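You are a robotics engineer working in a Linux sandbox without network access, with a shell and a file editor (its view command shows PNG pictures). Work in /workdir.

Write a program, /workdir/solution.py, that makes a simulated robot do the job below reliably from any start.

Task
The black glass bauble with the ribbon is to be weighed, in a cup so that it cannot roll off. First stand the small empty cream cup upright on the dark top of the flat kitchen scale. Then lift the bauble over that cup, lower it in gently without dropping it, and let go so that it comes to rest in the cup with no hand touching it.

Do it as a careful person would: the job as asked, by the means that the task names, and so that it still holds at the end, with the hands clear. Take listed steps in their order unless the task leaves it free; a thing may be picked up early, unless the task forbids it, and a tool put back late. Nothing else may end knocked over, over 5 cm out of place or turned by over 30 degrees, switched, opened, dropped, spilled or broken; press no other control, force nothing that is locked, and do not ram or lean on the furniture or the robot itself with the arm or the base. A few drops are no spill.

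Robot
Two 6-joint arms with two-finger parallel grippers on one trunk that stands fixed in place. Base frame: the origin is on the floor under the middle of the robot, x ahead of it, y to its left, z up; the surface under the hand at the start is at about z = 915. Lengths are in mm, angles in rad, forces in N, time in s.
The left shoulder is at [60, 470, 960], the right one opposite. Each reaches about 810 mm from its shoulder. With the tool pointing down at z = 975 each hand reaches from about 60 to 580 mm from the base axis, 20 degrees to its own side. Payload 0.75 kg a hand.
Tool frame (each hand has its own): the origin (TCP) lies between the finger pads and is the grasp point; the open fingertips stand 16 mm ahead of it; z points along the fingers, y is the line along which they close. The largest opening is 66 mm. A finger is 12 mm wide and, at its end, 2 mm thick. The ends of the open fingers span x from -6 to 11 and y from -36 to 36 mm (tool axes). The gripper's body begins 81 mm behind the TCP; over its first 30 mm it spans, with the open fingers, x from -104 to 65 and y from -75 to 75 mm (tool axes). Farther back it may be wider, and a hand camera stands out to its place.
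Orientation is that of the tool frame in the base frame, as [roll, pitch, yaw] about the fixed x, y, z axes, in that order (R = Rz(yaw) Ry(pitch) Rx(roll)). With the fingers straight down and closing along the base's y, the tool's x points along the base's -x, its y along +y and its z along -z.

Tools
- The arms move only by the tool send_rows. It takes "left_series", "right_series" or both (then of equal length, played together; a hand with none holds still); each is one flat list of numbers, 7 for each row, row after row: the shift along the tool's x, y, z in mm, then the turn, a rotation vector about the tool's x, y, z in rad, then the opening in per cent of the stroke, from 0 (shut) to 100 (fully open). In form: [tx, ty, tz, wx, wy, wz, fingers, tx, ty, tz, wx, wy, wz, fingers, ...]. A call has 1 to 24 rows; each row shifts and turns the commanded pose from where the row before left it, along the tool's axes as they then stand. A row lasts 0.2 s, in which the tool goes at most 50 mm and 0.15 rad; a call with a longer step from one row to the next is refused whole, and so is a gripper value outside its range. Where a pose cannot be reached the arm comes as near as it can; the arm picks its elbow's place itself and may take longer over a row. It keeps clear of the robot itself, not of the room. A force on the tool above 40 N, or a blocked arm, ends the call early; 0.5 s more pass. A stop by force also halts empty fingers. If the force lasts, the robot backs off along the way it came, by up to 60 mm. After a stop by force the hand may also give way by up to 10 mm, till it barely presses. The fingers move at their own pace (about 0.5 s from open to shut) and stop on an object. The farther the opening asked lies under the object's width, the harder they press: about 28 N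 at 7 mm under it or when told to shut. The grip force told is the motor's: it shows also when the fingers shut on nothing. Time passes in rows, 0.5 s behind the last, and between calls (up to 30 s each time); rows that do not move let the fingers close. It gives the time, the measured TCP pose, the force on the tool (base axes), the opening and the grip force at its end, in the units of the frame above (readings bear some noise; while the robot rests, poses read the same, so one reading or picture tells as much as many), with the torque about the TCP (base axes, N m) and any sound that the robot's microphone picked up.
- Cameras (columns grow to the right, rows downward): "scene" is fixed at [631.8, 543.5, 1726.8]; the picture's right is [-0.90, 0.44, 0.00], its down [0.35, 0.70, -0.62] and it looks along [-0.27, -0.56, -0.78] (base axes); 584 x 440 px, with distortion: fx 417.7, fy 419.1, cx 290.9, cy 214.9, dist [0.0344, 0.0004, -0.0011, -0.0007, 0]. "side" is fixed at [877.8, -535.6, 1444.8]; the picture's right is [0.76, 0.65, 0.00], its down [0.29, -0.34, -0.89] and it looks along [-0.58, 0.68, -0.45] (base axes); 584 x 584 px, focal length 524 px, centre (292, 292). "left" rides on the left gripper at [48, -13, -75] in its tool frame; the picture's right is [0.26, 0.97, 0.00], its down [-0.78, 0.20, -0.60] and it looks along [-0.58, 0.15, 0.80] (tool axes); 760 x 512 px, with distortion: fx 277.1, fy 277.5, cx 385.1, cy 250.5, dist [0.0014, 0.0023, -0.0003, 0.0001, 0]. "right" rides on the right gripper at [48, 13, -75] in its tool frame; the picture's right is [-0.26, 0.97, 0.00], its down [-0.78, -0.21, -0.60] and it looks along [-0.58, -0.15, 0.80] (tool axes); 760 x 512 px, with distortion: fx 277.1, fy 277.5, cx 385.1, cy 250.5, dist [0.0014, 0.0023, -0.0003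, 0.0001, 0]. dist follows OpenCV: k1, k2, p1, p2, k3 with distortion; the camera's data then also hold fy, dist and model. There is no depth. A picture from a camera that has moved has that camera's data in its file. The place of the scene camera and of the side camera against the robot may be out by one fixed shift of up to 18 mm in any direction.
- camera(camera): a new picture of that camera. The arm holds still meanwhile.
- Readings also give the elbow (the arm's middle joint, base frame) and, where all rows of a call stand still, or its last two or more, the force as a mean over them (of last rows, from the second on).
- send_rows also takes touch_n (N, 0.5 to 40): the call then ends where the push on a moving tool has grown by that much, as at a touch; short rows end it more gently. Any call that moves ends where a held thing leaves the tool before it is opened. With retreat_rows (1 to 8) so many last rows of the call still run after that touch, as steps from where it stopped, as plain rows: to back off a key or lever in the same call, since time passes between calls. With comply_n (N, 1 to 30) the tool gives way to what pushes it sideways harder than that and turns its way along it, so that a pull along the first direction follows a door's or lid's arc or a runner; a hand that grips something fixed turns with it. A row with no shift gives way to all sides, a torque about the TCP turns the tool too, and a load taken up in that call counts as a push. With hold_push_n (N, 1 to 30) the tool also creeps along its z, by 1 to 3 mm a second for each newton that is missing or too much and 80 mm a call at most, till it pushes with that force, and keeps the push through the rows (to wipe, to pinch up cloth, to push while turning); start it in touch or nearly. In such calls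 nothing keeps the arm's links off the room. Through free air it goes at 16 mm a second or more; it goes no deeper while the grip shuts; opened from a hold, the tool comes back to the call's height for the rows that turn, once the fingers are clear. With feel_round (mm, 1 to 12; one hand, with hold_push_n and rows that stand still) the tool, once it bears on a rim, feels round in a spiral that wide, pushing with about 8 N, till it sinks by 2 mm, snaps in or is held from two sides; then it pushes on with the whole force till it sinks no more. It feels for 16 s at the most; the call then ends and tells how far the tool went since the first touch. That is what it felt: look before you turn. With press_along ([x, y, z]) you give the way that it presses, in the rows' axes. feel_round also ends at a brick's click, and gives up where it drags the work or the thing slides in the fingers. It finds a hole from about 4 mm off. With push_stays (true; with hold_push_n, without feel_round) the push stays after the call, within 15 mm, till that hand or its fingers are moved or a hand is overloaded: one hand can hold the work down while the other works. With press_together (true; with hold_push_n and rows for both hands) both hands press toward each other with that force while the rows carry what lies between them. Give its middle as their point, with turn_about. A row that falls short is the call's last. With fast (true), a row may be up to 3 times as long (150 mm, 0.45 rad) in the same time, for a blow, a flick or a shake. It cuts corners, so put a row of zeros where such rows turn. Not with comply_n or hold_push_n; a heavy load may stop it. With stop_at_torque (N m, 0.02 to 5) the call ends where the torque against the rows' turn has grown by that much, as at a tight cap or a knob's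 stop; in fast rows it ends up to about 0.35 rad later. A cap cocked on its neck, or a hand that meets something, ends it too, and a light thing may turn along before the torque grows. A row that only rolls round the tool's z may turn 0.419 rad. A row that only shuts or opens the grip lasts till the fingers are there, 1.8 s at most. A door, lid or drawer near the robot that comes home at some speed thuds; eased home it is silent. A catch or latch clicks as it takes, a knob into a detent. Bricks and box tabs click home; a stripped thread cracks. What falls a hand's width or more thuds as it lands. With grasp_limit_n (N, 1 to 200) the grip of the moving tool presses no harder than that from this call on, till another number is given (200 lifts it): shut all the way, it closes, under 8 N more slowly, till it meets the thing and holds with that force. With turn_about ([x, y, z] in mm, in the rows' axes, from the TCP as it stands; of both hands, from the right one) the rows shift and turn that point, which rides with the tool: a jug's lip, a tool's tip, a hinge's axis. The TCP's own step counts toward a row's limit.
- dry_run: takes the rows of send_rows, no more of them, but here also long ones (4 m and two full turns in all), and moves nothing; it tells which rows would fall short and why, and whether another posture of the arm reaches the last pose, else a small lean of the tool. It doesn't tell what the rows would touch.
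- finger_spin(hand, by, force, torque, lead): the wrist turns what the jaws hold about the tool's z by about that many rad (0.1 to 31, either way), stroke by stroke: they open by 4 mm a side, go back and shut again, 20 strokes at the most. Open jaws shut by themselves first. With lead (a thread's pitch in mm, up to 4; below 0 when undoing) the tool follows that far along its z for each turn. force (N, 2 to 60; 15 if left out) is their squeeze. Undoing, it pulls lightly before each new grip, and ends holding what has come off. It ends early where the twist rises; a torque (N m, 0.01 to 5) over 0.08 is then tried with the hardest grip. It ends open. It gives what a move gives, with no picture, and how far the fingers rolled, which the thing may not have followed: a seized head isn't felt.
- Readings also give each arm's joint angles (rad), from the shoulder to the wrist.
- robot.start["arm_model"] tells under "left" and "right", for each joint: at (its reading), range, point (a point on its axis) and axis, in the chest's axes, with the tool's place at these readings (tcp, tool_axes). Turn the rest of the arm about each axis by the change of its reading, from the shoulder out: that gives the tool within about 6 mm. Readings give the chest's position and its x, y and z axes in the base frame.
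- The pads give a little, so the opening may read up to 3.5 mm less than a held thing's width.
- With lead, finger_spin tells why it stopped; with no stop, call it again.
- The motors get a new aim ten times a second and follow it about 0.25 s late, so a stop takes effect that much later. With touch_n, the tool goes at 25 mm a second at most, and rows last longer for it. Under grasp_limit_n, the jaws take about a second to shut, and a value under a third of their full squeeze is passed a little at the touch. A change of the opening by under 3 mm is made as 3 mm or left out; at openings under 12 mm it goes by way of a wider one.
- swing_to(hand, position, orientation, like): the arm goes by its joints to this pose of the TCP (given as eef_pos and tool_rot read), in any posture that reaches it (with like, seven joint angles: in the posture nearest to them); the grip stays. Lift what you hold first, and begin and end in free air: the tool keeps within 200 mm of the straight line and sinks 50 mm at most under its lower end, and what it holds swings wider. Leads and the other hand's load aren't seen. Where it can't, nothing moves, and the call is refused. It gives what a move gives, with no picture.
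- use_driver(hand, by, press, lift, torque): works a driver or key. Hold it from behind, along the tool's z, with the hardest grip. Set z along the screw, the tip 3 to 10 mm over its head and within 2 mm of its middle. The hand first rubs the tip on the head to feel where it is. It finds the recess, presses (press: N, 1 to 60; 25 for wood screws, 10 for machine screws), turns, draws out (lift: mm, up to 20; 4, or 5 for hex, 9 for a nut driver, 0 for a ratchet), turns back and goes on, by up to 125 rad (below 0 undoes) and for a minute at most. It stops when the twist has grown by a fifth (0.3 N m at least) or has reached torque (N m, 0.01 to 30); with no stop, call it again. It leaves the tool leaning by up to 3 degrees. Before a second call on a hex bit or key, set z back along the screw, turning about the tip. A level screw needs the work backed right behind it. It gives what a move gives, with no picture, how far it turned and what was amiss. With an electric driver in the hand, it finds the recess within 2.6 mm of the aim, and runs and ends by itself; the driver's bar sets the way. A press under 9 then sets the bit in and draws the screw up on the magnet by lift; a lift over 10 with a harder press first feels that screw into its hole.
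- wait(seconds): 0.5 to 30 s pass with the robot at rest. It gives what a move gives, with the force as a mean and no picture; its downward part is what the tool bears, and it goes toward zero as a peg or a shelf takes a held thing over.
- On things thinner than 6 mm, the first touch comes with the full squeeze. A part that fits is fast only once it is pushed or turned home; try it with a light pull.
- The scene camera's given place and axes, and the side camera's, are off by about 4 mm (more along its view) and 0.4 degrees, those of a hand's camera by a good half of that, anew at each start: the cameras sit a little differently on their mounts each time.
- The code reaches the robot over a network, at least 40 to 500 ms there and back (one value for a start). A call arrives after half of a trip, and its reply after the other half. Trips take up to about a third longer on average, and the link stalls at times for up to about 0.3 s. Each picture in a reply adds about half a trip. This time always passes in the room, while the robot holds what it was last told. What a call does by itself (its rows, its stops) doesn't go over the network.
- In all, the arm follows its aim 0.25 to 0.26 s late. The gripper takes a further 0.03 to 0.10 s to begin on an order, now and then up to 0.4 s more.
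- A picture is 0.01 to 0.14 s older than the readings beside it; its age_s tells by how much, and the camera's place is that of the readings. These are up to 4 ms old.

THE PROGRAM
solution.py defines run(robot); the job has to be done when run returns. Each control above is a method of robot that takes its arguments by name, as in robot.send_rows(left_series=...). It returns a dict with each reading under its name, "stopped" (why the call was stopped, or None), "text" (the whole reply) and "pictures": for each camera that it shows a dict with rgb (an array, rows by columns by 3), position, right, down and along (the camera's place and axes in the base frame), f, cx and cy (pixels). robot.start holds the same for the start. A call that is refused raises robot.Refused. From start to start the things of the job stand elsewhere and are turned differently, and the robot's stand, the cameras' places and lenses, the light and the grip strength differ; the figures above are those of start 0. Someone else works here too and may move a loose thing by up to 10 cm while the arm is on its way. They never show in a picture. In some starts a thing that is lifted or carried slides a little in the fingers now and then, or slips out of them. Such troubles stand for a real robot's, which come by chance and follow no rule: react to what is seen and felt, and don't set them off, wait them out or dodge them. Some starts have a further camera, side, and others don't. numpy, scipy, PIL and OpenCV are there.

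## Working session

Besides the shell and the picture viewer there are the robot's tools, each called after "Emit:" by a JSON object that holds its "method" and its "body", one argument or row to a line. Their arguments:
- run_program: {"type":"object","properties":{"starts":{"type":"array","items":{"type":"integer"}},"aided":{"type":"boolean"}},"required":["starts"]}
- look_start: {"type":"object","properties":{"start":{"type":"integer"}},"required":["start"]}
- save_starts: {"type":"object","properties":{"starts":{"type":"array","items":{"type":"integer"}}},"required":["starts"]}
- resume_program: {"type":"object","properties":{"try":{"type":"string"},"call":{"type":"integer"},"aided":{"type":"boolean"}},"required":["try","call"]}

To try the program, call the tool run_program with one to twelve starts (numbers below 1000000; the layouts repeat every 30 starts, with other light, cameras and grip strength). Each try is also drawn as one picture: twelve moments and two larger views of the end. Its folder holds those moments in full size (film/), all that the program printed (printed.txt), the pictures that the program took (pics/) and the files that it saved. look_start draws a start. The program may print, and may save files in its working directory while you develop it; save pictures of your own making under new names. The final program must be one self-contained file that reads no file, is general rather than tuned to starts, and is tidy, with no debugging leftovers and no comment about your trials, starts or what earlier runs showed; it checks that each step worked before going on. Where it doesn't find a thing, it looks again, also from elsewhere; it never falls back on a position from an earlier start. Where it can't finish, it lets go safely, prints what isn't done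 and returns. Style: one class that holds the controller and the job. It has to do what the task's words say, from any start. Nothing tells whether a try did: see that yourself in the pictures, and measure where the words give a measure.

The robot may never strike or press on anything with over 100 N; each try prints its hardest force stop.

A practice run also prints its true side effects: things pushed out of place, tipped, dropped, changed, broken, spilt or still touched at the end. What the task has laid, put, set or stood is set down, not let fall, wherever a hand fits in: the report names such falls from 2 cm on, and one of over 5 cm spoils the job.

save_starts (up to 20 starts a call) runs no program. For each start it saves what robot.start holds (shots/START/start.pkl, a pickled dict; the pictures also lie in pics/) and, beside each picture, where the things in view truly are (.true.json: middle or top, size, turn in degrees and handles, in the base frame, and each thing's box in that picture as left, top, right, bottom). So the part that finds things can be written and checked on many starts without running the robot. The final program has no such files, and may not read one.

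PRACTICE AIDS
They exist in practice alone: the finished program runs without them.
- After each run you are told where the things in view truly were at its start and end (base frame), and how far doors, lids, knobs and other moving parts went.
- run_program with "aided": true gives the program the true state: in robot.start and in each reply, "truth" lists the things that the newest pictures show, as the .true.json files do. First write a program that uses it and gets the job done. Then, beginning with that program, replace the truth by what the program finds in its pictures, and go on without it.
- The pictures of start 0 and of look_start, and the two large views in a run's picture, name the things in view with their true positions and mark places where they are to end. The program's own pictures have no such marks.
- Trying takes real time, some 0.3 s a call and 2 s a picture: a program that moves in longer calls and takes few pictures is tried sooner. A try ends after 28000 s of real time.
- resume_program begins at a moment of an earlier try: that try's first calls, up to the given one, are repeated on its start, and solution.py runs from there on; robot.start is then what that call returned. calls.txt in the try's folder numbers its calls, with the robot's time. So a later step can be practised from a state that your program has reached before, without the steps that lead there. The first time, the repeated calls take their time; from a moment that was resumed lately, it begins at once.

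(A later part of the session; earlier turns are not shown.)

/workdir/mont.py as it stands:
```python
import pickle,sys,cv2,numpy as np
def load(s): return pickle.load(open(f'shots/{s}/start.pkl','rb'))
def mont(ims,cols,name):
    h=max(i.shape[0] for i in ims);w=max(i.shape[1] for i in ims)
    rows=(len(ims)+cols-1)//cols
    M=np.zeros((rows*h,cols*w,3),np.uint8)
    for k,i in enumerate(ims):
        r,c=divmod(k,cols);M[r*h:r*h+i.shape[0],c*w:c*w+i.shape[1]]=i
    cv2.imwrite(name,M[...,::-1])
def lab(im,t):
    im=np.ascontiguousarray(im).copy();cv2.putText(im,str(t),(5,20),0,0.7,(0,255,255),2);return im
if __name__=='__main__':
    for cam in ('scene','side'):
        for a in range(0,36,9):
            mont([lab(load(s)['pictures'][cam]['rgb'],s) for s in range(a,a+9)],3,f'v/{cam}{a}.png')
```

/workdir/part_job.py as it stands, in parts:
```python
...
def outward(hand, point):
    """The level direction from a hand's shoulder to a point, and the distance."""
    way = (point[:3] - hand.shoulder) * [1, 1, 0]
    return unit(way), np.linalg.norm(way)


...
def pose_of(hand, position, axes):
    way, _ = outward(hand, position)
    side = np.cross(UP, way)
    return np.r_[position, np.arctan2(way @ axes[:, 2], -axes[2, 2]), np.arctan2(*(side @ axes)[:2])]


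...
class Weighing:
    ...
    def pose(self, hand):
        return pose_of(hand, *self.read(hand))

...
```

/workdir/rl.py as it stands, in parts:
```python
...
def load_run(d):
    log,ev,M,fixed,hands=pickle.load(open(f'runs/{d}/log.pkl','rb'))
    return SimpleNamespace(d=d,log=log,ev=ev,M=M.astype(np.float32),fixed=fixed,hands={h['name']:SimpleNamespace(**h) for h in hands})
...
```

View /workdir/runs/007_start10/film.png

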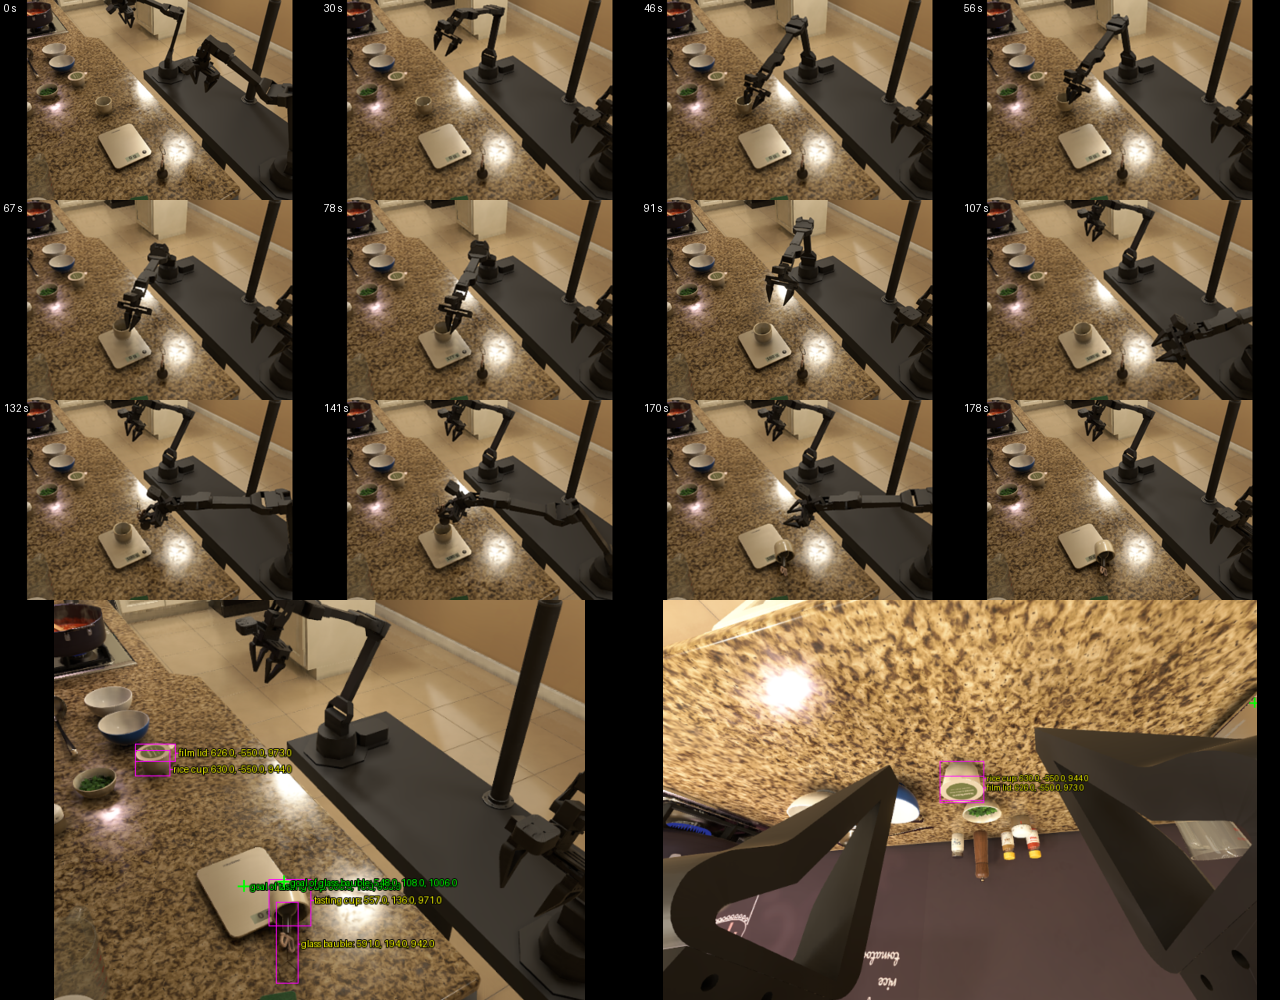

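```bash
cd /workdir && cat > calls.py <<'E'
from rl import *
R=load_run(sys.argv[1]);a,b=int(sys.argv[2]),int(sys.argv[3])
rd=lambda l,h:(np.array(l[h+'_eef_pos']),Rotation.from_euler('xyz',l[h+'_tool_rot']).as_matrix())
aim={h:rd(R.log[0][2],h) for h in('left','right')};last=R.log[0][2]
for n,(name,kw,r) in enumerate(R.log):
    if name!='send_rows':continue
    h='left' if 'left_series' in kw else 'right';p,A=aim[h];p0=p
    for row in np.reshape(kw[h+'_series'],(-1,7)):p=p+A@row[:3];A=A@Rotation.from_rotvec(row[3:6]).as_matrix()
    aim[h]=p,A;q,B=rd(r,h)
    if a<=n<=b:print(n,h[0],len(kw[h+'_series'])//7,'t',r['clock'],'cmd',np.round(p-p0,1),'went',np.round(q-rd(last,h)[0],1),'lag',np.round(q-p,1),'rot',np.round(np.degrees(Rotation.from_matrix(A.T@B).as_rotvec()),1),'F',np.round(r[h+'_contact_force']),r[h+'_grip_width'])
    last=r
    if r['stopped']:aim[h]=q,B
E
python calls.py 007_start10 0 118; python rl.py 007_start10:12,25,32,45,63,76,81,85,90,93,100,108,114,119
```

```text
1 l 24 t 23.5 cmd [ 36.6 331.7   7.3] went [ 38.5 333.3   4.9] lag [ 1.9  1.6 -2.4] rot [ 1.   0.8 -0.3] F [ 9. -2.  9.] 66.0
2 l 3 t 24.8 cmd [ 4.9 27.4  0. ] went [ 3.3 28.   0.4] lag [ 0.3  2.2 -2. ] rot [ 0.9  0.9 -0.5] F [ 8. -1.  9.] 66.0
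3 r 24 t 30.3 cmd [178.5 318.9  16.3] went [176.6 317.8  13.2] lag [-2.6 -1.2 -2.2] rot [ 0.5  0.9 -0.5] F [-4. -4. -1.] 66.0
4 r 11 t 33.2 cmd [  54.3   97.  -106.2] went [  56.    98.4 -102.7] lag [-0.9  0.2  1.3] rot [ 0.6  0.6 -0.6] F [0. 0. 6.] 66.0
6 r 3 t 35.8 cmd [0. 0. 0.] went [-0.3  0.1 -2.3] lag [-1.2  0.3 -1. ] rot [ 0.5  0.5 -0.6] F [1. 2. 7.] 43.9
7 r 5 t 37.5 cmd [ 55.4  10.7 -46.2] went [ 52.3   9.7 -52.7] lag [-4.3 -0.7 -7.4] rot [ 0.5  1.  -0.6] F [-12.  -6.  -2.] 43.9
8 r 1 t 38.4 cmd [3.1 1.  6.5] went [5.  1.5 7. ] lag [-2.4 -0.2 -6.9] rot [ 0.3  0.7 -0.6] F [-15.  -5.  -4.] 43.9
10 r 4 t 41.0 cmd [ 38.9  16.  -38.3] went [ 37.2  13.9 -39.8] lag [-4.2 -2.3 -8.4] rot [ 0.4  1.2 -0.5] F [-15.  -6.   1.] 43.9
11 r 1 t 41.9 cmd [1.7 2.1 1.5] went [2.8 1.6 1.4] lag [-3.1 -2.8 -8.5] rot [ 0.5  1.3 -0.4] F [-13.  -5.   0.] 43.9
13 r 1 t 43.5 cmd [-3.7  1.5 -2.7] went [0.4 2.  1.1] lag [ 1.  -2.3 -4.8] rot [ 0.6  0.8 -0.4] F [5. 1. 6.] 43.9
14 r 1 t 44.4 cmd [-4.1 -0.5 -3.8] went [-3.  -0.1 -5.6] lag [ 2.2 -1.9 -6.6] rot [ 0.8  0.4 -0.7] F [9. 2. 4.] 43.9
16 r 1 t 46.0 cmd [ 1.8 -3.   5.9] went [-1.7 -0.5 -1.6] lag [ -1.3   0.6 -14.1] rot [ 0.4  1.2 -1. ] F [-4. -1. -3.] 43.9
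17 r 1 t 47.0 cmd [ 3.5 -2.5  7.5] went [ 2.4 -3.6  1.6] lag [ -2.4  -0.5 -19.9] rot [ 0.3  2.1 -0.8] F [-7. -2. -6.] 43.9
18 r 1 t 48.0 cmd [1.1 1.1 5.9] went [ 1.7 -0.8  2.6] lag [ -1.8  -2.4 -23.2] rot [ 0.7  2.7 -0.6] F [-3.  0. -4.] 43.9
19 r 1 t 48.9 cmd [-0.6  1.9  3.3] went [0.8 1.3 1.8] lag [ -0.3  -3.  -24.6] rot [ 0.9  2.7 -0.5] F [ 6.  2. -4.] 43.9
21 r 1 t 50.6 cmd [-5.9  3.5 -1.9] went [-3.4  4.8 -0.3] lag [  2.1  -1.7 -23. ] rot [ 1.2  2.6 -0.6] F [18.  6. -1.] 43.9
22 r 1 t 51.4 cmd [-2.5 -1.3 -1.6] went [-2.7 -0.8 -0.6] lag [  1.9  -1.2 -22. ] rot [ 1.2  2.3 -0.7] F [17.  8. -1.] 43.9
24 r 7 t 54.5 cmd [0. 0. 0.] went [-1.5  0.4  0.5] lag [  0.4  -0.8 -21.5] rot [ 0.7  2.2 -0.8] F [8. 4. 0.] 7.2
26 r 4 t 56.5 cmd [ 2.2 -3.4 28.5] went [ 0.1 -2.3 17.9] lag [ -1.8   0.3 -32.1] rot [ 0.8  3.2 -0.1] F [ -1.   1. -11.] 7.2
27 r 2 t 57.6 cmd [ 2.1 -1.1 10.6] went [ 2.9 -1.3 10.8] lag [ -1.    0.  -31.9] rot [ 0.9  3.5 -0.4] F [ 3.  2. -9.] 7.2
29 r 15 t 61.9 cmd [-74.8 178.6 -16.3] went [-75.4 174.5   1.4] lag [ -1.6  -4.1 -14.2] rot [ 0.9  1.6 -0.3] F [-13. -14.  -4.] 7.0
33 r 11 t 66.4 cmd [75.8 69.  15.3] went [75.  73.6 13.1] lag [ -2.4   0.5 -16.4] rot [ 0.6  1.5 -0.2] F [-24. -22.  -8.] 7.0
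34 r 1 t 67.3 cmd [ 0.8 -4.6  2.2] went [ 2.8 -3.1 -4.2] lag [ -0.4   2.1 -22.8] rot [ 0.5  1.9 -0.3] F [3. 4. 1.] 7.0
35 r 1 t 68.2 cmd [-2.  -1.5  6.4] went [-0.7 -1.1 -5.8] lag [  0.9   2.5 -35. ] rot [ 0.8  3.  -0.5] F [21. 20.  4.] 7.0
36 r 2 t 69.3 cmd [-1.3 -0.4 12.2] went [-0.6  0.   0.8] lag [  1.6   2.9 -46.4] rot [ 0.9  4.2 -0.5] F [ 0.  1. -8.] 7.0
38 r 1 t 71.0 cmd [-0.9 -0.4 -5.6] went [-0.2 -0.3 -4.9] lag [  2.3   3.  -45.7] rot [ 0.8  4.4 -0.6] F [27. 27.  3.] 7.0
40 r 1 t 72.7 cmd [ 0.  0. -4.] went [-0.4 -0.1 -3.9] lag [  1.9   2.9 -45.6] rot [ 0.8  4.4 -0.6] F [28. 26.  2.] 7.0
42 r 1 t 74.6 cmd [ 0.  0. -4.] went [-0.3 -0.6 -4. ] lag [  1.6   2.3 -45.6] rot [ 0.9  4.1 -0.6] F [26. 25.  2.] 7.0
44 r 1 t 76.1 cmd [ 0.  0. -4.] went [ 0.2 -0.1 -1.3] lag [  1.8   2.2 -42.9] rot [ 0.8  3.8 -0.7] F [26. 24.  2.] 7.0
46 r 1 t 77.8 cmd [ 0.  0. -4.] went [-0.1 -0.1  0. ] lag [  1.7   2.1 -38.9] rot [ 0.8  3.5 -0.7] F [24. 23.  4.] 7.0
48 r 1 t 79.4 cmd [ 0.  0. -4.] went [-0.3 -0.4  0.1] lag [  1.4   1.7 -34.8] rot [ 0.9  3.1 -0.8] F [24. 22.  5.] 7.0
50 r 6 t 82.0 cmd [0. 0. 0.] went [-0.9  0.1  0. ] lag [  0.5   1.8 -34.8] rot [ 0.5  3.  -0.5] F [ 5.  6. -2.] 30.0
52 r 2 t 83.8 cmd [-6.8 -6.6 13.3] went [-4.7 -5.  11.3] lag [  2.6   3.4 -36.8] rot [ 0.6  2.8 -0.5] F [21. 21.  1.] 30.0
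53 r 1 t 84.6 cmd [-2.1 -1.6  2. ] went [-2.5 -1.9  1.8] lag [  2.3   3.1 -37.1] rot [ 0.6  2.9 -0.5] F [23. 22.  3.] 30.0
54 r 3 t 86.1 cmd [0. 0. 0.] went [-0.1 -0.2  0.1] lag [  2.2   2.9 -37. ] rot [ 0.7  3.  -0.5] F [20. 20.  3.] 43.9
56 r 8 t 89.2 cmd [-73.2 -69.4  54.6] went [-70.  -67.4  66. ] lag [  5.4   4.9 -25.5] rot [ 0.5  2.1 -0.5] F [15. 14.  3.] 43.9
57 r 3 t 90.7 cmd [0. 0. 0.] went [-0.6 -1.6 -0.7] lag [  4.8   3.3 -26.2] rot [ 0.8  2.5 -0.8] F [15. 14.  2.] 66.0
61 r 24 t 99.2 cmd [-176.5 -409.3   67.1] went [-177.9 -410.8   91.4] lag [ 3.4  1.8 -1.9] rot [ 0.4  0.1 -0.5] F [10.  2.  8.] 66.0
62 l 18 t 103.6 cmd [ 127.3 -151.4 -119. ] went [ 127.6 -153.9 -111.5] lag [-0.2  0.7  6.4] rot [ 0.5 -0.5 -0.7] F [ 1. -0.  8.] 66.0
64 l 3 t 107.1 cmd [0. 0. 0.] went [-0.2  0.  -1.8] lag [-0.4  0.7  4.6] rot [ 0.5 -0.4 -0.6] F [-2. -0.  6.] 66.0
65 l 9 t 109.8 cmd [ 90.7 -58.6 -69.2] went [ 87.7 -57.  -73.6] lag [-3.4  2.3  0.2] rot [ 0.3  0.2 -0.4] F [-12.   6.   0.] 66.0
66 l 1 t 110.7 cmd [ 3.  -1.6  4.4] went [ 3.5 -2.   4.3] lag [-2.9  1.9  0.1] rot [ 0.3  0.2 -0.5] F [-12.   5.  -3.] 66.0
68 l 2 t 112.7 cmd [-17.   10.6   9.1] went [-12.2   6.6  -0.1] lag [ 1.9 -2.1 -9.1] rot [ 0.7  1.1 -0.4] F [14. -6. -4.] 66.0
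69 l 1 t 113.6 cmd [-4.8  4.   9.2] went [-5.6  3.8  7.9] lag [  1.1  -2.3 -10.4] rot [ 0.6  1.1 -0.5] F [15. -6. -1.] 66.0
71 l 4 t 115.7 cmd [ 45.5 -22.1 -28.2] went [ 38.9 -19.1 -17.5] lag [-5.5  0.7  0.3] rot [ 0.3  0.4 -0.7] F [-13.   4.   1.] 66.0
72 l 1 t 116.7 cmd [  6.6  -3.  -10.7] went [  7.6  -3.3 -11.3] lag [-4.5  0.3 -0.3] rot [ 0.2  0.5 -0.6] F [-13.   5.   1.] 66.0
74 l 1 t 118.2 cmd [-10.1   3.3   8.2] went [-3.6  2.4 -3.8] lag [  2.   -0.6 -12.4] rot [ 0.3  1.2 -0.4] F [15. -6. -5.] 66.0
75 l 1 t 119.4 cmd [-6.5  0.9 12. ] went [-6.7  2.4 12.6] lag [  1.8   0.9 -11.8] rot [ 0.2  1.1 -0.6] F [13. -5. -5.] 66.0
77 l 7 t 124.2 cmd [0. 0. 0.] went [-1.6 -0.8 -0.5] lag [  0.2   0.1 -12.3] rot [ 0.5  1.4 -0.6] F [14. -5.  1.] 17.5
79 l 4 t 126.3 cmd [ 1.2 -2.3 24.6] went [-0.1 -0.7 17.9] lag [ -1.1   1.7 -19. ] rot [ 0.2  1.9 -0.8] F [ -0.  -0. -10.] 17.5
80 l 1 t 127.3 cmd [ 1.3 -1.6  6.7] went [ 0.9 -1.5  5.7] lag [ -1.4   1.8 -19.9] rot [ 0.4  2.3 -0.7] F [ 1. -1. -8.] 17.5
82 l 19 t 132.4 cmd [ -20.7 -184.    61.4] went [ -19.  -187.3   57.1] lag [  0.3  -1.5 -24.2] rot [ 0.5  2.3 -0.4] F [ -1.  -1. -10.] 17.5
86 l 10 t 137.1 cmd [ 71.  -52.8  24.2] went [ 68.3 -51.8  49.6] lag [-2.3 -0.4  1.2] rot [ 0.5  0.1 -0.3] F [-25.  21. -12.] 17.5
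87 l 3 t 138.4 cmd [  2.7  -1.  -25.4] went [  3.6  -0.9 -19.8] lag [-1.4 -0.3  6.8] rot [ 0.2 -0.4 -0.2] F [ 4. -2.  7.] 17.5
88 l 1 t 139.6 cmd [-0.9 -0.1 -5.6] went [-0.4  0.5 -9.3] lag [-0.9  0.3  3.2] rot [ 0.2 -0.3 -0.2] F [ 2. -2.  5.] 17.5
89 l 1 t 140.6 cmd [-0.5 -0.6  3.7] went [-0.4 -0.1 -0.2] lag [-0.7  0.9 -0.7] rot [ 0.2  0.2 -0.3] F [-24.  21. -10.] 17.5
91 l 4 t 142.9 cmd [  1.1  -1.6 -36.2] went [  1.9  -1.9 -31.1] lag [0.1 0.5 4.4] rot [ 0.1 -0.1 -0.1] F [ 6. -5.  7.] 17.5
92 l 1 t 143.8 cmd [-0.8  0.3 -5.1] went [-0.7  0.4 -7.5] lag [0.2 0.6 2. ] rot [ 0.1 -0.  -0.1] F [ 7. -7.  6.] 17.5
94 l 4 t 146.5 cmd [ -1.    0.5 -34.4] went [ -0.6   0.  -29.5] lag [0.6 0.1 6.9] rot [ 0.2 -0.5 -0. ] F [ 6. -3.  7.] 17.5
95 l 1 t 147.4 cmd [-0.4  0.5 -4.9] went [-0.9  0.  -4.9] lag [ 0.1 -0.4  6.9] rot [ 0.4 -0.5 -0.3] F [ 4. -2.  6.] 17.5
97 l 1 t 149.1 cmd [ 0. -0. -4.] went [-0.4  0.4 -3.5] lag [-0.3  0.   7.4] rot [ 0.4 -0.4 -0.2] F [ 4. -2.  7.] 17.5
99 l 1 t 150.9 cmd [ 0. -0. -4.] went [ 0.6 -0.3 -4. ] lag [ 0.3 -0.3  7.4] rot [ 0.4 -0.3 -0.1] F [ 6. -4.  6.] 17.5
101 l 1 t 152.9 cmd [ 0. -0. -4.] went [ 0.6 -0.7 -0.1] lag [ 0.9 -1.  11.3] rot [ 0.2 -1.  -0.2] F [ 9. -8. 10.] 17.3
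103 l 1 t 154.6 cmd [ 0. -0. -4.] went [ 0.8 -0.2 -0.3] lag [ 1.7 -1.2 15. ] rot [ 0.2 -1.5 -0.1] F [ 12. -10.  12.] 17.3
105 l 1 t 156.5 cmd [ 0. -0. -4.] went [ 0.3 -0.1  0. ] lag [ 2.  -1.3 19. ] rot [ 0.1 -1.8 -0.4] F [ 8. -6. 12.] 17.0
107 l 6 t 159.2 cmd [0. 0. 0.] went [-1.6 -1.5 -2.6] lag [ 0.4 -2.8 16.4] rot [ 0.2 -1.9 -0.2] F [-3.  1.  5.] 38.6
109 l 2 t 161.1 cmd [-7.7  6.6 12.4] went [-5.8  5.1  0.6] lag [ 2.3 -4.3  4.6] rot [ 0.2 -1.1 -0.2] F [ 18. -14.   7.] 39.1
110 l 1 t 162.0 cmd [-1.9  1.5 11.8] went [-2.4  2.1  0.2] lag [ 1.8 -3.7 -7.1] rot [ 0.4  0.1 -0.2] F [ 19. -17.   4.] 39.4
111 l 1 t 162.9 cmd [ 0.5 -0.6 11.6] went [-0.4  0.2  0. ] lag [  0.9  -2.9 -18.7] rot [ 0.5  1.3 -0.2] F [ 20. -18.   1.] 39.8
112 l 1 t 163.8 cmd [ 0.9 -0.8 11.6] went [0.8 1.6 1.1] lag [  0.7  -0.5 -29.2] rot [ 0.1  2.6 -0.2] F [ 2. -1. -8.] 40.3
113 l 3 t 166.5 cmd [0. 0. 0.] went [ 0.  -0.5  4.2] lag [  0.7  -1.  -25. ] rot [ 0.1  2.2 -0.1] F [-3.  3. -0.] 62.6
115 l 9 t 169.8 cmd [-84.2  70.4  62.6] went [-79.9  69.6  73.5] lag [  5.   -1.8 -14.1] rot [ 0.1  0.8 -0.6] F [ 15. -12.   1.] 66.0
116 l 3 t 171.1 cmd [0. 0. 0.] went [-0.5  0.3 -0.3] lag [  4.5  -1.5 -14.4] rot [ 0.1  0.9 -0.6] F [ 14. -12.   0.] 66.0
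```

View /workdir/v/a.png

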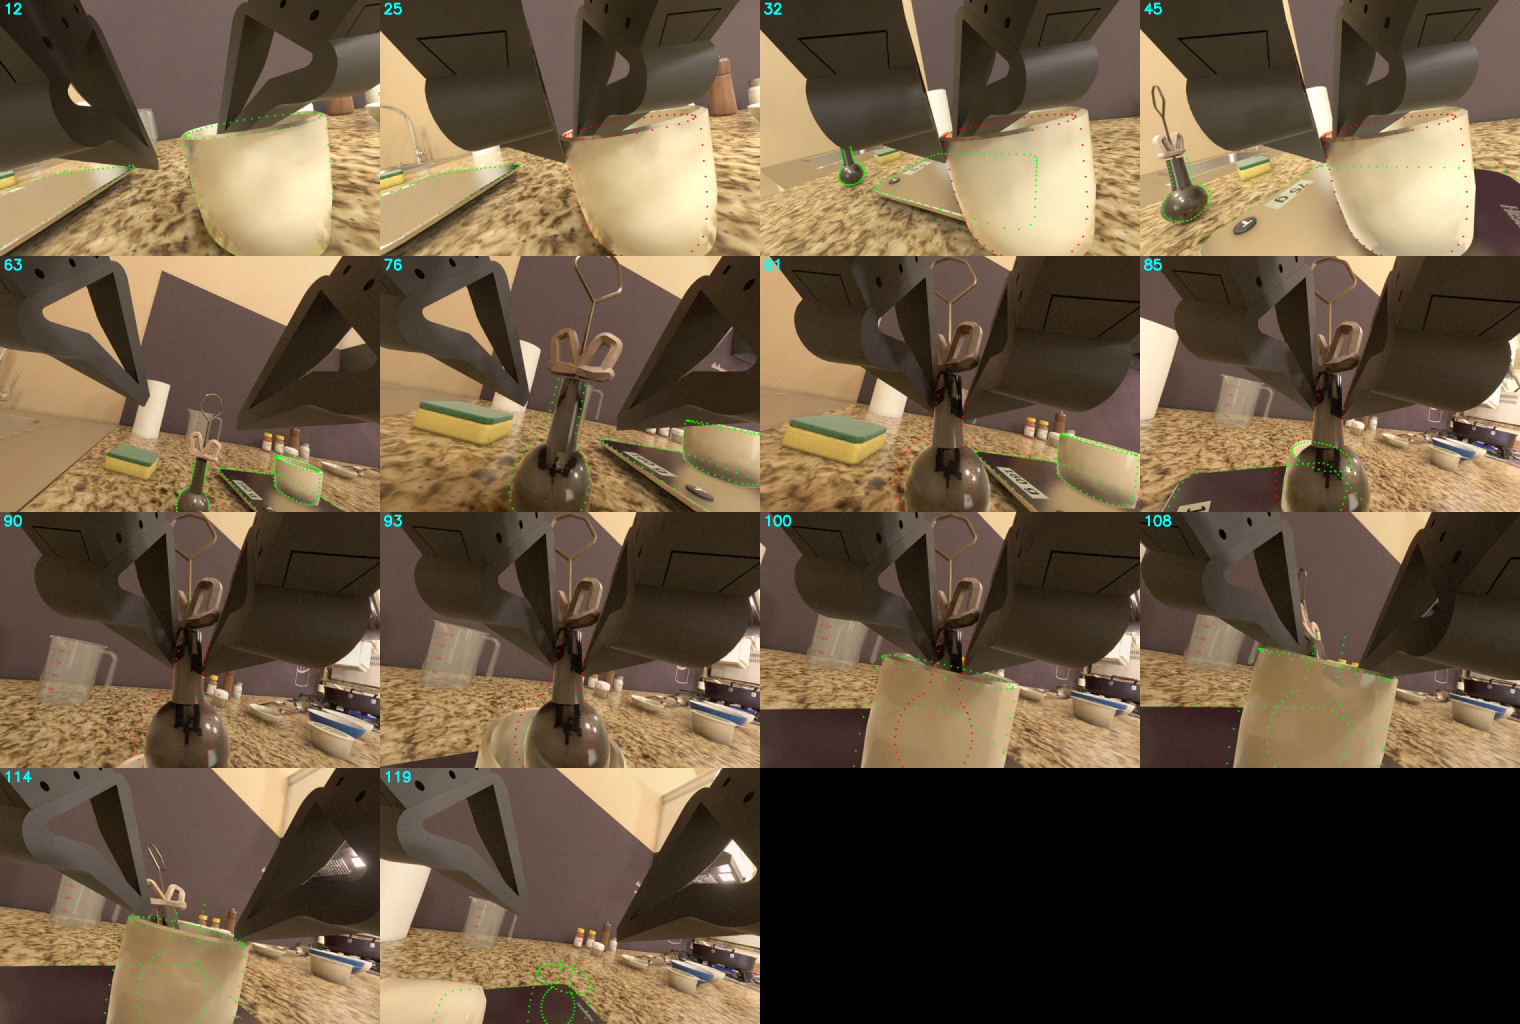

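```bash
cd /workdir && cat > jl.py <<'E'
from rl import *
rd=lambda l,h:(np.array(l[h+'_eef_pos']),Rotation.from_euler('xyz',l[h+'_tool_rot']).as_matrix())
def ik(hand,pose):
    way,r=outward(hand,pose);w=r-200*np.sin(pose[3]);z=pose[2]+200*np.cos(pose[3])-960;s=min(np.hypot(w,z),605.9)
    up=np.arctan2(w,z)-np.arccos((s*s+306**2-300**2)/(2*s*306));bend=np.pi-np.arccos((306**2+300**2-s*s)/(2*306*300))
    return np.array([np.arctan2(way[1],way[0]),up,bend,np.pi-pose[3]-up-bend,pose[4]])
def series(d):
    R=load_run(d);aim={h:rd(R.log[0][2],h) for h in('left','right')};last=R.log[0][2];out=[]
    for n,(name,kw,r) in enumerate(R.log):
        if name!='send_rows':continue
        h='left' if 'left_series' in kw else 'right';p,A=aim[h];H=R.hands[h];c0=ik(H,pose_of(H,p,A));path=[]
        for row in np.reshape(kw[h+'_series'],(-1,7)):p=p+A@row[:3];A=A@Rotation.from_rotvec(row[3:6]).as_matrix();path.append(ik(H,pose_of(H,p,A)))
        aim[h]=p,A;q=ik(H,pose_of(H,*rd(r,h)));q0=ik(H,pose_of(H,*rd(last,h)))
        out.append(dict(n=n,h=h,c0=c0,c=path[-1],q=q,q0=q0,path=np.array(path),r=r,j=np.array(r[h+'_joint angles']),w=r[h+'_grip_width']));last=r
        if r['stopped']:aim[h]=rd(r,h)
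    return out
if __name__=='__main__':
    np.set_printoptions(precision=0,suppress=True,linewidth=200,formatter={'float':lambda x:'%5.0f'%x})
    for o in series(sys.argv[1]):
        if int(sys.argv[2])<=o['n']<=int(sys.argv[3]):
            print('%3d'%o['n'],o['h'][0],'cmd',1e3*(o['c']-o['c0']),'went',1e3*(o['q']-o['q0']),'lag',1e3*(o['q']-o['c']),'q',1e3*o['q'][1:4],1e3*(o['j'][[1,3,5]]+[.196,-.196,0]-o['q'][1:4]),'%.0f'%o['w'])
E
python jl.py 007_start10 3 116
```

```text
  3 r cmd [ 1139   -98   203  -846   658] went [ 1141  -103   211  -839   650] lag [   -1    -2     3    14    -9] q [ -136  1497  1079] [   -0     0     0] 66
  4 r cmd [  158   203   273  -702   200] went [  160   204   260  -694   199] lag [    1    -1   -10    22   -10] q [   69  1757   385] [    0     0     1] 66
  6 r cmd [    0     0     0     0     0] went [    0     1     8   -11     0] lag [    2    -0    -2    11    -9] q [   70  1765   374] [    0    -1     1] 44
  7 r cmd [  -31   227  -134   -49    83] went [  -30   227  -116   -57    84] lag [    2    -0    17     2    -9] q [  296  1650   317] [    1    -3     2] 44
  8 r cmd [   -1     1   -19     8    -1] went [   -2     5   -23     4    -1] lag [    2     3    12    -2    -9] q [  301  1627   321] [    1    -1     0] 44
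 10 r cmd [   -5   175  -112   -57     2] went [   -7   172  -107   -50     2] lag [   -0     1    17     5    -9] q [  473  1519   270] [    1    -1     1] 44
 11 r cmd [    2     4    -6    -6    -1] went [    0     6   -11    -3    -0] lag [   -2     3    12     9    -8] q [  479  1508   267] [    1    -1     2] 44
 13 r cmd [    5    -5    18   -14    -2] went [    3     0     1   -12    -4] lag [   -4     9    -4    10   -10] q [  480  1509   255] [    0    -2     3] 44
 14 r cmd [    2    -5    16    -2     1] went [    2     0    18   -14    -3] lag [   -5    14    -2    -3   -14] q [  480  1528   241] [    0    -1     2] 44
 16 r cmd [   -6    -6   -16    27    -3] went [    1     0    -5    23    -5] lag [    2    20     9    -6   -16] q [  480  1523   264] [    0    -2     1] 44
 17 r cmd [   -7    -5   -11     4     2] went [   -8    -0    -6     7     5] lag [    1    25    14    -3   -13] q [  480  1517   272] [    0    -3     2] 44
 18 r cmd [    1    -5    -5    -3    -3] went [   -3    -0    -8     6    -2] lag [   -2    30    12     6   -12] q [  479  1509   277] [    1    -0     1] 44
 19 r cmd [    3    -5     3    -9    -1] went [    1    -0     0   -11     1] lag [   -4    35    10     4   -11] q [  479  1510   266] [    1    -3     3] 44
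 21 r cmd [   10    -9    21   -14     7] went [   10    -3     8    -8     5] lag [   -4    41    -4    10   -13] q [  476  1517   258] [    1    -1     2] 44
 22 r cmd [   -0    -6    14    -6     2] went [    1    -8    15    -9     0] lag [   -3    39    -3     7   -14] q [  468  1532   249] [    2    -2     4] 44
 24 r cmd [    0     0     0     0     0] went [    2    -5     7    -7    -1] lag [   -2    34     5     1   -15] q [  463  1540   243] [    2    -3     3] 7
 26 r cmd [   -7   -27   -70   112   -13] went [   -4   -19   -54   105     1] lag [    2    42    21    -6    -1] q [  444  1486   347] [    2    -1     2] 7
 27 r cmd [   -3    -9   -14     6   -14] went [   -4    -8   -20    16   -18] lag [    1    43    16     4    -5] q [  435  1466   364] [    2    -2     3] 7
 29 r cmd [  323   163  -215   105    19] went [  319   128  -209   103    17] lag [   -3     7    21     1    -7] q [  563  1257   466] [    1    -3     2] 7
 33 r cmd [   -5   427  -764   304     9] went [    1   426  -757   296    14] lag [    3     6    29    -7    -2] q [  989   501   762] [    3    -6     4] 7
 34 r cmd [   -5   -14    18    -1    -5] went [   -6     4     2     2    -7] lag [    2    25    13    -4    -4] q [  994   503   764] [    3    -6     4] 7
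 35 r cmd [    0   -17    13    -2     2] went [   -0     2     7     5    -1] lag [    2    45     7     2    -8] q [  996   510   769] [    1    -4     2] 7
 36 r cmd [    1   -17     1    -4     3] went [    1    -1    -1     4     3] lag [    1    61     4    11    -8] q [  995   509   772] [    2    -3     1] 7
 38 r cmd [    0   -29    85   -79     1] went [   -0   -22    68   -67    -1] lag [    1    68   -13    22   -11] q [  973   577   705] [    3    -7     5] 7
 40 r cmd [    0    -2    16   -15     0] went [    0    -2    17   -15     0] lag [    1    67   -11    22   -10] q [  970   594   690] [    3    -3     3] 7
 42 r cmd [    0    -1    16   -14     0] went [   -0    -6    27   -25     0] lag [    1    62    -0    12   -10] q [  964   621   665] [    3    -7     5] 7
 44 r cmd [    0    -1    15   -14     0] went [   -0    -3    14   -16    -2] lag [    1    59    -1    10   -12] q [  961   635   649] [    1    -4     4] 7
 46 r cmd [    0    -1    14   -14     0] went [   -0    -4    10   -11     0] lag [    1    56    -5    12   -12] q [  957   645   638] [    0    -0    -1] 7
 48 r cmd [    0    -0    14   -14     0] went [   -0    -7    16   -16    -1] lag [    0    49    -3    10   -13] q [  950   661   622] [    0    -2     1] 7
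 50 r cmd [    0     0     0     0     0] went [    1    -5    11    -9     5] lag [    1    44     8     1    -8] q [  945   672   613] [    3    -6     5] 30
 52 r cmd [   -0   -48    42     7     0] went [   -1   -39    34     3    -0] lag [    1    54    -0    -3    -8] q [  906   706   616] [    2    -3     4] 30
 53 r cmd [    1   -12    13     1     0] went [    1   -14    18    -1     0] lag [    1    51     5    -4    -8] q [  891   724   615] [    3    -5     5] 30
 54 r cmd [    0     0     0     0     0] went [   -0     0    -2     4     0] lag [    1    51     3    -1    -8] q [  892   722   619] [    0    -2     1] 44
 56 r cmd [    1  -391   419    22    -8] went [   -0  -396   414    17   -10] lag [   -0    46    -2    -6    -9] q [  496  1136   635] [    0    -2     2] 44
 57 r cmd [    0     0     0     0    -0] went [   -1    -3     3     6    -5] lag [   -2    44     1     0   -14] q [  493  1139   641] [    1    -2     1] 66
 61 r cmd [ -765  -804   403   913  -129] went [ -756  -838   403   905  -116] lag [    7     9     0    -8    -1] q [ -345  1542  1546] [   -0    -0    -0] 66
 62 l cmd [ -382   204   524 -1343    81] went [ -393   192   513 -1336    66] lag [    1   -11    -9    11   -11] q [ -161  2057   222] [    1    -2     1] 66
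 64 l cmd [    0     0     0     0     0] went [   -0     2     4    -3     0] lag [    1    -9    -5     8   -11] q [ -159  2060   218] [    1    -1     2] 66
 65 l cmd [  -40   448  -256  -150   -26] went [  -40   445  -238  -155   -23] lag [    1   -12    13     2    -7] q [  286  1823    63] [    1    -1     2] 66
 66 l cmd [   -0     2   -13     2    -3] went [   -1     4   -16     2    -5] lag [    1   -10    11     3    -9] q [  289  1807    65] [    1    -1     1] 66
 68 l cmd [    5   -73    61    13     5] went [    2   -39    42    13     5] lag [   -2    24    -8     3    -9] q [  250  1849    78] [    2    -1     1] 66
 69 l cmd [    3   -34    17     2     0] went [    2   -34    22    -3    -2] lag [   -3    24    -2    -3   -11] q [  216  1872    75] [    1    -2     4] 66
 71 l cmd [   -4   194  -151   -44     1] went [   -3   155  -132   -36    -2] lag [   -3   -15    17     6   -14] q [  371  1740    38] [    1    -2     2] 66
 72 l cmd [   -0    39   -24    -3     3] went [    0    43   -28    -2     4] lag [   -3   -11    13     7   -13] q [  414  1712    37] [    2    -2     1] 66
 74 l cmd [   -2   -44    35     4     4] went [    1    -5    16    -2    10] lag [    1    28    -7     0    -7] q [  409  1728    35] [   -0    -1     3] 66
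 75 l cmd [   -3   -39    17     8    -6] went [   -1   -42    22     5    -8] lag [    3    24    -2    -3    -9] q [  367  1750    40] [    2    -2     0] 66
 77 l cmd [    0     0     0     0     0] went [   -3    -2     2     4    -0] lag [    0    22     1     1    -9] q [  365  1753    44] [    0    -1     1] 18
 79 l cmd [   -3   -32   -50    83   -11] went [   -1   -28   -36    75   -14] lag [    2    26    15    -6   -13] q [  337  1717   118] [    0    -2     1] 18
 80 l cmd [   -2    -5   -12     7     3] went [   -2    -5   -13    15     5] lag [    2    26    14     1   -11] q [  332  1704   133] [    0    -1     1] 18
 82 l cmd [ -289   219  -545   358    -6] went [ -292   222  -543   354    -2] lag [   -1    28    15    -3    -7] q [  554  1161   487] [    2    -3     2] 18
 86 l cmd [   10   393  -715   281     6] went [    8   357  -723   285     7] lag [   -3    -7     8     1    -6] q [  911   438   772] [    4    -7     5] 18
 87 l cmd [    1    23    22    -6    -1] went [    2    26     3     1    -0] lag [   -2    -4   -11     8    -5] q [  937   441   773] [    1    -2    -0] 18
 88 l cmd [   -1    -2    18    -7    -1] went [    0    -5    35   -19     0] lag [   -0    -8     6    -4    -4] q [  931   476   755] [    5    -7     4] 18
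 89 l cmd [   -1     2   -16    11    -1] went [   -0     4   -11    13    -3] lag [    0    -6    11    -2    -6] q [  936   466   767] [    4    -6     3] 18
 91 l cmd [   -1   -19   161  -150     3] went [   -0   -15   138  -136     6] lag [    1    -1   -12    12    -2] q [  921   604   631] [    1    -4     3] 18
 92 l cmd [   -0    -3    20   -13    -4] went [   -0    -3    27   -19    -2] lag [    1    -1    -5     6    -0] q [  918   630   612] [    2    -4     2] 18
 94 l cmd [   -0     1   112  -114    -2] went [   -1    -2   108  -114    -2] lag [    1    -5   -10     6    -0] q [  916   738   498] [    3    -4     3] 18
 95 l cmd [    0     3     6    -1    -0] went [   -1     2     8    -3    -6] lag [   -0    -6    -8     4    -5] q [  918   746   495] [    2    -3     2] 18
 97 l cmd [    0     2    10   -12     0] went [    0     0    10    -7     2] lag [   -0    -8    -7     9    -3] q [  919   756   488] [    1    -4     4] 18
 99 l cmd [    0     2     9   -12     0] went [    0     6     3    -7     1] lag [    0    -4   -14    13    -2] q [  924   759   481] [    2    -2     1] 18
101 l cmd [    0     3     9   -11     0] went [   -0    -0     7   -18    -1] lag [   -0    -7   -15     6    -3] q [  924   766   463] [    2    -2     1] 17
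103 l cmd [    0     3     9   -11     0] went [    1    -1     8   -17     1] lag [    0   -11   -16     0    -2] q [  923   774   446] [    1    -3     3] 17
105 l cmd [    0     3     8   -11     0] went [    0    -1     4    -8    -5] lag [    1   -14   -21     4    -7] q [  923   777   438] [    1    -3     2] 17
107 l cmd [    0     0     0     0     0] went [   -3     0     9   -11     3] lag [   -3   -14   -11    -7    -4] q [  923   787   427] [    1    -4     4] 39
109 l cmd [    0   -54    55    -2    -0] went [    0   -30    44    -0    -0] lag [   -2    10   -23    -5    -4] q [  893   831   427] [    1    -4     2] 39
110 l cmd [   -0   -23    10    -0     0] went [    0   -12    17     1     0] lag [   -2    21   -16    -4    -4] q [  881   848   428] [    3    -4     1] 39
111 l cmd [   -0   -11    -8    -1    -0] went [   -0    -1     2     1    -0] lag [   -2    31    -5    -3    -4] q [  880   850   428] [    2    -4     3] 40
112 l cmd [    0    -9   -12    -1    -0] went [    2    -2    -1     5    -0] lag [    0    38     5     3    -4] q [  878   849   433] [    2    -5     3] 40
113 l cmd [    0     0     0     0    -0] went [   -1    -4    -3    -0     3] lag [   -0    34     2     3    -1] q [  874   846   433] [    3    -4     2] 63
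115 l cmd [   -2  -430   464   -11    -4] went [    1  -436   462   -28   -11] lag [    3    28     0   -15    -8] q [  438  1308   405] [    1    -3     2] 66
116 l cmd [    0     0     0     0     0] went [   -0    -1     2     2     0] lag [    3    27     2   -13    -8] q [  436  1309   407] [    1    -2     0] 66
```

```bash
cd /workdir && sed -n 5,200p runs/007_start2/printed.txt | cut -c1-175 | awk 'NR<=22 || (NR>=34 && NR<=72)'; python rl.py 007_start2:$(python - <<'E'
from rl import *
R=load_run('007_start2');print(','.join(str(e['n']) for e in R.ev[:5]+R.ev[14:21]+R.ev[-13:-9]))
E
)
```

```text
  0 plan cup right hold [ 29.93 -36.7   55.47  -0.42  -0.    -0.91] tilt 25 spot None
  3 look r  tcp [ 395.8 -265.3 1096.2] lag [ 1.2  1.6 -4.5] shift [-0.8  1.2 -0.3] tw [-1.3 -0.   1.4] t/r [25. -2.] F [14.  8.  7.] w 66.0 0.1
  3 watch cup [ 460.98 -266.8   915.86] q 1.14 true [ 464. -268.  915.    0.]
  7 look r  tcp [ 420.5 -250.7 1032. ] lag [-1.2 -1.7  8.2] shift [-3.  -0.4  1. ] tw [-1.3 -0.1  1.6] t/r [25. -5.] F [ 1. -0.  6.] w 44.0 0.1
  7 watch cup [ 457.96 -270.07  916.51] q 1.08 true [ 456. -275.  915.    0.]
  9 look r  tcp [ 443.  -234.2  976.2] lag [-0.7  0.1  7.2] shift [-0.3  1.3 -1.6] tw [-0.8 -0.1  1.6] t/r [25. -5.] F [ 2. -0.  7.] w 44.0 0.0
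  9 watch cup [ 462.52 -260.84  914.17] q -0.72 true [ 407. -320.  915.    0.]
 12 look r  tcp [ 442.5 -229.2  977.8] lag [-2.4 -1.7 -0.3] shift [-3.2 -0.1  0. ] tw [-0.9 -0.   1.7] t/r [25. -3.] F [-12.  -8.  -5.] w 44.0 0.0
 12 watch cup [ 462.72 -269.82  911.17] q -0.66 true [ 407. -320.  915.    0.]
 15 look r  tcp [ 445.  -235.7  973.9] lag [-1.1  1.5  2.6] shift [-3.3  0.2  0.2] tw [-0.8 -0.   1.7] t/r [25. -4.] F [4. 4. 6.] w 44.0 0.1
 15 watch cup [ 453.22 -254.51  915.7 ] q -0.59 true [ 407. -320.  915.    0.]
 20 look r  tcp [ 434.4 -221.   980.7] lag [ -3.9  -0.7 -13.6] shift [-3.   0.1 -0.3] tw [-0.9 -0.   1.7] t/r [25. -3.] F [ 3.  2. -5.] w 44.0 0.0
 20 watch cup [ 440.33 -238.69  915.44] q -0.56 true [ 407. -320.  915.    0.]
 22 look r  tcp [ 437.2 -218.9  981.2] lag [ -2.7  -0.8 -11.9] shift [-1.5  2.2 -1.4] tw [-0.2  0.5  1.9] t/r [26. -4.] F [ 7.  4. -2.] w 0.0 25.3
 22 watch_held hold [ 29.93 -36.7   55.47  -0.42  -0.    -0.91] foot [ 455.6 -251.2  918.4] axis [-0.01  0.    1.  ] q -0.56 true [ 407. -320.  915.    0.]
 25 look r  tcp [ 420.9 -206.5 1003.9] lag [ -2.   -1.2 -13.8] shift [-1.2  2.3 -1.7] tw [-0.3  0.3  1.9] t/r [25. -2.] F [  1.  -0. -10.] w 0.0 25.1
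 25 watch_held hold [ 29.93 -36.7   55.47  -0.42  -0.    -0.91] foot [ 439.7 -237.8  940.8] axis [ 0.   -0.01  1.  ] q -0.56 true [ 407. -320.  915.    0.]
 29 look r  tcp [ 415.2 -102.3 1022.8] lag [-2.1 -2.9  2.3] shift [ 0.9  3.4 -2.1] tw [-0.4  0.3  1.8] t/r [25. -3.] F [-11. -14.  -7.] w 0.0 25.0
 29 watch_held hold [ 29.93 -36.7   55.47  -0.42  -0.    -0.91] foot [ 439.3 -130.2  959.9] axis [0. 0. 1.] q -0.56 true [ 407. -320.  915.    0.]
 29 find_again scale True [509.92 -49.59 915.    -0.01   1.     0.  ] [('scene', 1.08), ('side', 1.31), ('right', -0.27)]
 31 look r  tcp [ 483.8  -34.9 1021.4] lag [-3.2 -1.3  1.8] shift [ 0.8  5.5 -1.9] tw [-0.3  0.7  1.6] t/r [26. -3.] F [-21. -19.  -9.] w 0.0 25.8
 31 watch_held hold [ 29.93 -36.7   55.47  -0.42  -0.    -0.91] foot [507.9 -63.  958.6] axis [0. 0. 1.] q -0.27 true [ 407. -320.  915.    0.]
 46 watch_held hold [ 29.93 -36.7   55.47  -0.42  -0.    -0.91] foot [509.5 -67.  927.4] axis [-0. -0.  1.] q -0.27 true [ 407. -320.  915.    0.]
 48 look r  tcp [484.9 -39.  985.2] lag [ -0.2   0.2 -18. ] shift [ 0.5  4.4 -2. ] tw [-0.2  0.6  1.7] t/r [26. -2.] F [22. 21.  5.] w 0.0 25.3
 48 watch_held hold [ 29.93 -36.7   55.47  -0.42  -0.    -0.91] foot [508.6 -67.2 922.2] axis [-0. -0.  1.] q -0.27 true [ 407. -320.  915.    0.]
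 50 look r  tcp [494.2 -37.6 979.2] lag [ -1.1   0.1 -19.8] shift [10.8  5.9 -6.1] tw [-1.2 -0.2  0.9] t/r [26. -2.] F [11. 10. -1.] w 29.9 0.1
 54 look r  tcp [490.8 -35.4 996.8] lag [ -1.   -0.3 -21.7] shift [10.7 12.3 -8.4] tw [-0.8 -0.3  1.2] t/r [26. -2.] F [10. 11. -1.] w 44.0 0.0
 59 look r  tcp [ 439.1  -81.8 1120.7] lag [  0.6   1.4 -15.2] shift [-1.5  4.9  4. ] tw [-1.1  0.6  1.5] t/r [24. -2.] F [18. 17.  8.] w 66.0 0.1
 59 search cup r 140 False [509.38 -66.71 933.     0.     0.     1.  ]
 59 find_again cup False [509.38 -66.71 933.     0.     0.     1.  ] [('scene', -0.82), ('side', -0.43), ('right', -0.81)]
 59 search cup r inf True [ 402.19 -317.01  915.      0.      0.      1.  ]
 59 plan bauble left hold [62.16  0.   35.   -0.87 -0.   -0.5 ] tilt 60 spot [430. 175. 915.]
 62 look l  tcp [ 327.9  331.1 1059.9] lag [ 0.3 -1.   5.5] shift [ 5.9  5.1 -4.1] tw [ 0.2  1.4 -1.3] t/r [62. -0.] F [-1.  2.  8.] w 66.0 0.1
 62 watch bauble [423.64 268.46 916.26] q 1.04 true [432. 262. 915.   0.]
 66 look l  tcp [ 379.5  290.9 1014.9] lag [-1.9  2.7 -3.1] shift [ 3.6  3.2 -5.5] tw [-0.5  1.5 -1.3] t/r [61.  1.] F [-10.   6.  -3.] w 66.0 0.0
 66 watch bauble [431.91 263.27 910.3 ] q 1.00 true [432. 262. 915.   0.]
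 68 look l  tcp [ 389.7  288.2 1010.4] lag [-3.4  0.9 -3.6] shift [ 5.4  6.4 -5.5] tw [-1.2  1.5 -1.5] t/r [62.  1.] F [-11.   6.  -2.] w 66.0 0.1
 68 watch bauble [432.25 262.67 909.59] q 0.90 true [432. 262. 915.   0.]
 70 look l  tcp [434.9 266.4 982.5] lag [-3.   1.8 -2.5] shift [ 6.5 10.  -5.2] tw [-1.   1.6 -1.3] t/r [61.  1.] F [-10.   8.   0.] w 66.0 0.0
 70 watch bauble [441.83 258.85 909.48] q 1.22 true [432. 262. 915.   0.]
 72 look l  tcp [443.5 257.5 980.4] lag [-3.3  0.8 -2.9] shift [ 7.  10.5 -5.2] tw [-1.1  1.5 -1.4] t/r [62.  1.] F [-11.   7.   1.] w 66.0 0.1
 72 watch bauble [439.94 259.96 911.44] q 1.10 true [432. 262. 915.   0.]
 76 look l  tcp [442.1 258.8 981.8] lag [ 3.1 -0.7 -7.9] shift [ 6.6  9.5 -5.5] tw [-1.   1.6 -1.4] t/r [61.  1.] F [11. -5. -5.] w 66.0 0.1
 76 watch bauble [438.37 260.42 911.39] q 1.17 true [432. 262. 915.   0.]
 78 look l  tcp [440.3 258.3 982.9] lag [ 1.4 -1.4 -6.8] shift [ 6.5  9.7 -5.6] tw [-1.1  1.5 -1.4] t/r [61.  1.] F [ 6. -5. -0.] w 15.2 12.6
 78 watch_held hold [62.16  0.   35.   -0.87 -0.   -0.5 ] foot [439.5 258.7 911.6] axis [ 0. -0.  1.] q 1.17 true [430. 258. 911.   9.]
 81 look l  tcp [ 439.1  258.7 1007.8] lag [ -0.3   1.7 -14.9] shift [ 6.1  8.3 -5.5] tw [-1.1  1.5 -1.5] t/r [61.  1.] F [ 0. -1. -9.] w 15.2 12.8
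 81 watch_held hold [62.16  0.   35.   -0.87 -0.   -0.5 ] foot [438.3 258.9 936.4] axis [0. 0. 1.] q 1.17 true [428. 258. 936.   9.]
 83 look l  tcp [ 355.5  231.9 1016.3] lag [2.3 0.4 2.9] shift [ 3.   6.1 -3.5] tw [-0.7  1.7 -1.4] t/r [62.  1.] F [ 1. -2.  9.] w 15.2 12.8
 83 watch_held hold [62.16  0.   35.   -0.87 -0.   -0.5 ] foot [355.1 232.4 945. ] axis [-0.  0.  1.] q 1.17 true [346. 232. 943.   9.]
 86 look l  tcp [ 433.2  176.9 1009.8] lag [-2.   2.1 -5.6] shift [ 5.4  8.4 -4. ] tw [-1.2  1.6 -1.6] t/r [62.  1.] F [-10.   8.  -4.] w 15.2 12.1
 86 watch_held hold [62.16  0.   35.   -0.87 -0.   -0.5 ] foot [432.4 177.2 938.5] axis [0. 0. 1.] q 1.17 true [424. 178. 937.   9.]
 89 look l  tcp [433.2 176.6 993.9] lag [ 2.4 -0.4  3.1] shift [ 7.1 10.3 -5.1] tw [-1.2  1.5 -1.3] t/r [62.  1.] F [ 3. -2.  7.] w 15.2 12.5
 89 watch_held hold [62.16  0.   35.   -0.87 -0.   -0.5 ] foot [433.3 177.  922.5] axis [-0.01  0.    1.  ] q 1.17 true [423. 177. 922.   9.]
 91 look l  tcp [433.  176.7 990.1] lag [ 1.6 -0.3  3.3] shift [ 7.7 10.3 -5.1] tw [-1.3  1.4 -1.4] t/r [62.  1.] F [ 3. -2.  7.] w 15.2 12.2
 91 watch_held hold [62.16  0.   35.   -0.87 -0.   -0.5 ] foot [432.8 177.3 918.8] axis [-0.01 -0.    1.  ] q 1.17 true [423. 178. 918.   9.]
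 93 look l  tcp [432.8 176.8 985.6] lag [ 1.2 -0.7  2.9] shift [ 8.  10.8 -5.1] tw [-1.3  1.4 -1.4] t/r [61.  1.] F [ 3. -1.  7.] w 15.2 16.1
 93 watch_held hold [62.16  0.   35.   -0.87 -0.   -0.5 ] foot [432.5 177.5 914.3] axis [-0. -0.  1.] q 1.17 true [423. 177. 914.   9.]
 95 look l  tcp [432.4 176.8 983.1] lag [ 1.5 -0.8  3.9] shift [ 7.2 11.  -4.7] tw [-1.2  1.4 -1.4] t/r [62.  1.] F [ 2. -1.  9.] w 15.0 16.5
 95 watch_held hold [62.16  0.   35.   -0.87 -0.   -0.5 ] foot [432.1 177.4 911.7] axis [-0. -0.  1.] q 1.17 true [423. 177. 911.   9.]
 97 look l  tcp [433.3 175.5 983.1] lag [ 2.4 -1.6  8.2] shift [ 7.2 10.4 -4.9] tw [-1.4  1.5 -1.3] t/r [62.  1.] F [ 3. -1. 10.] w 15.0 15.6
```

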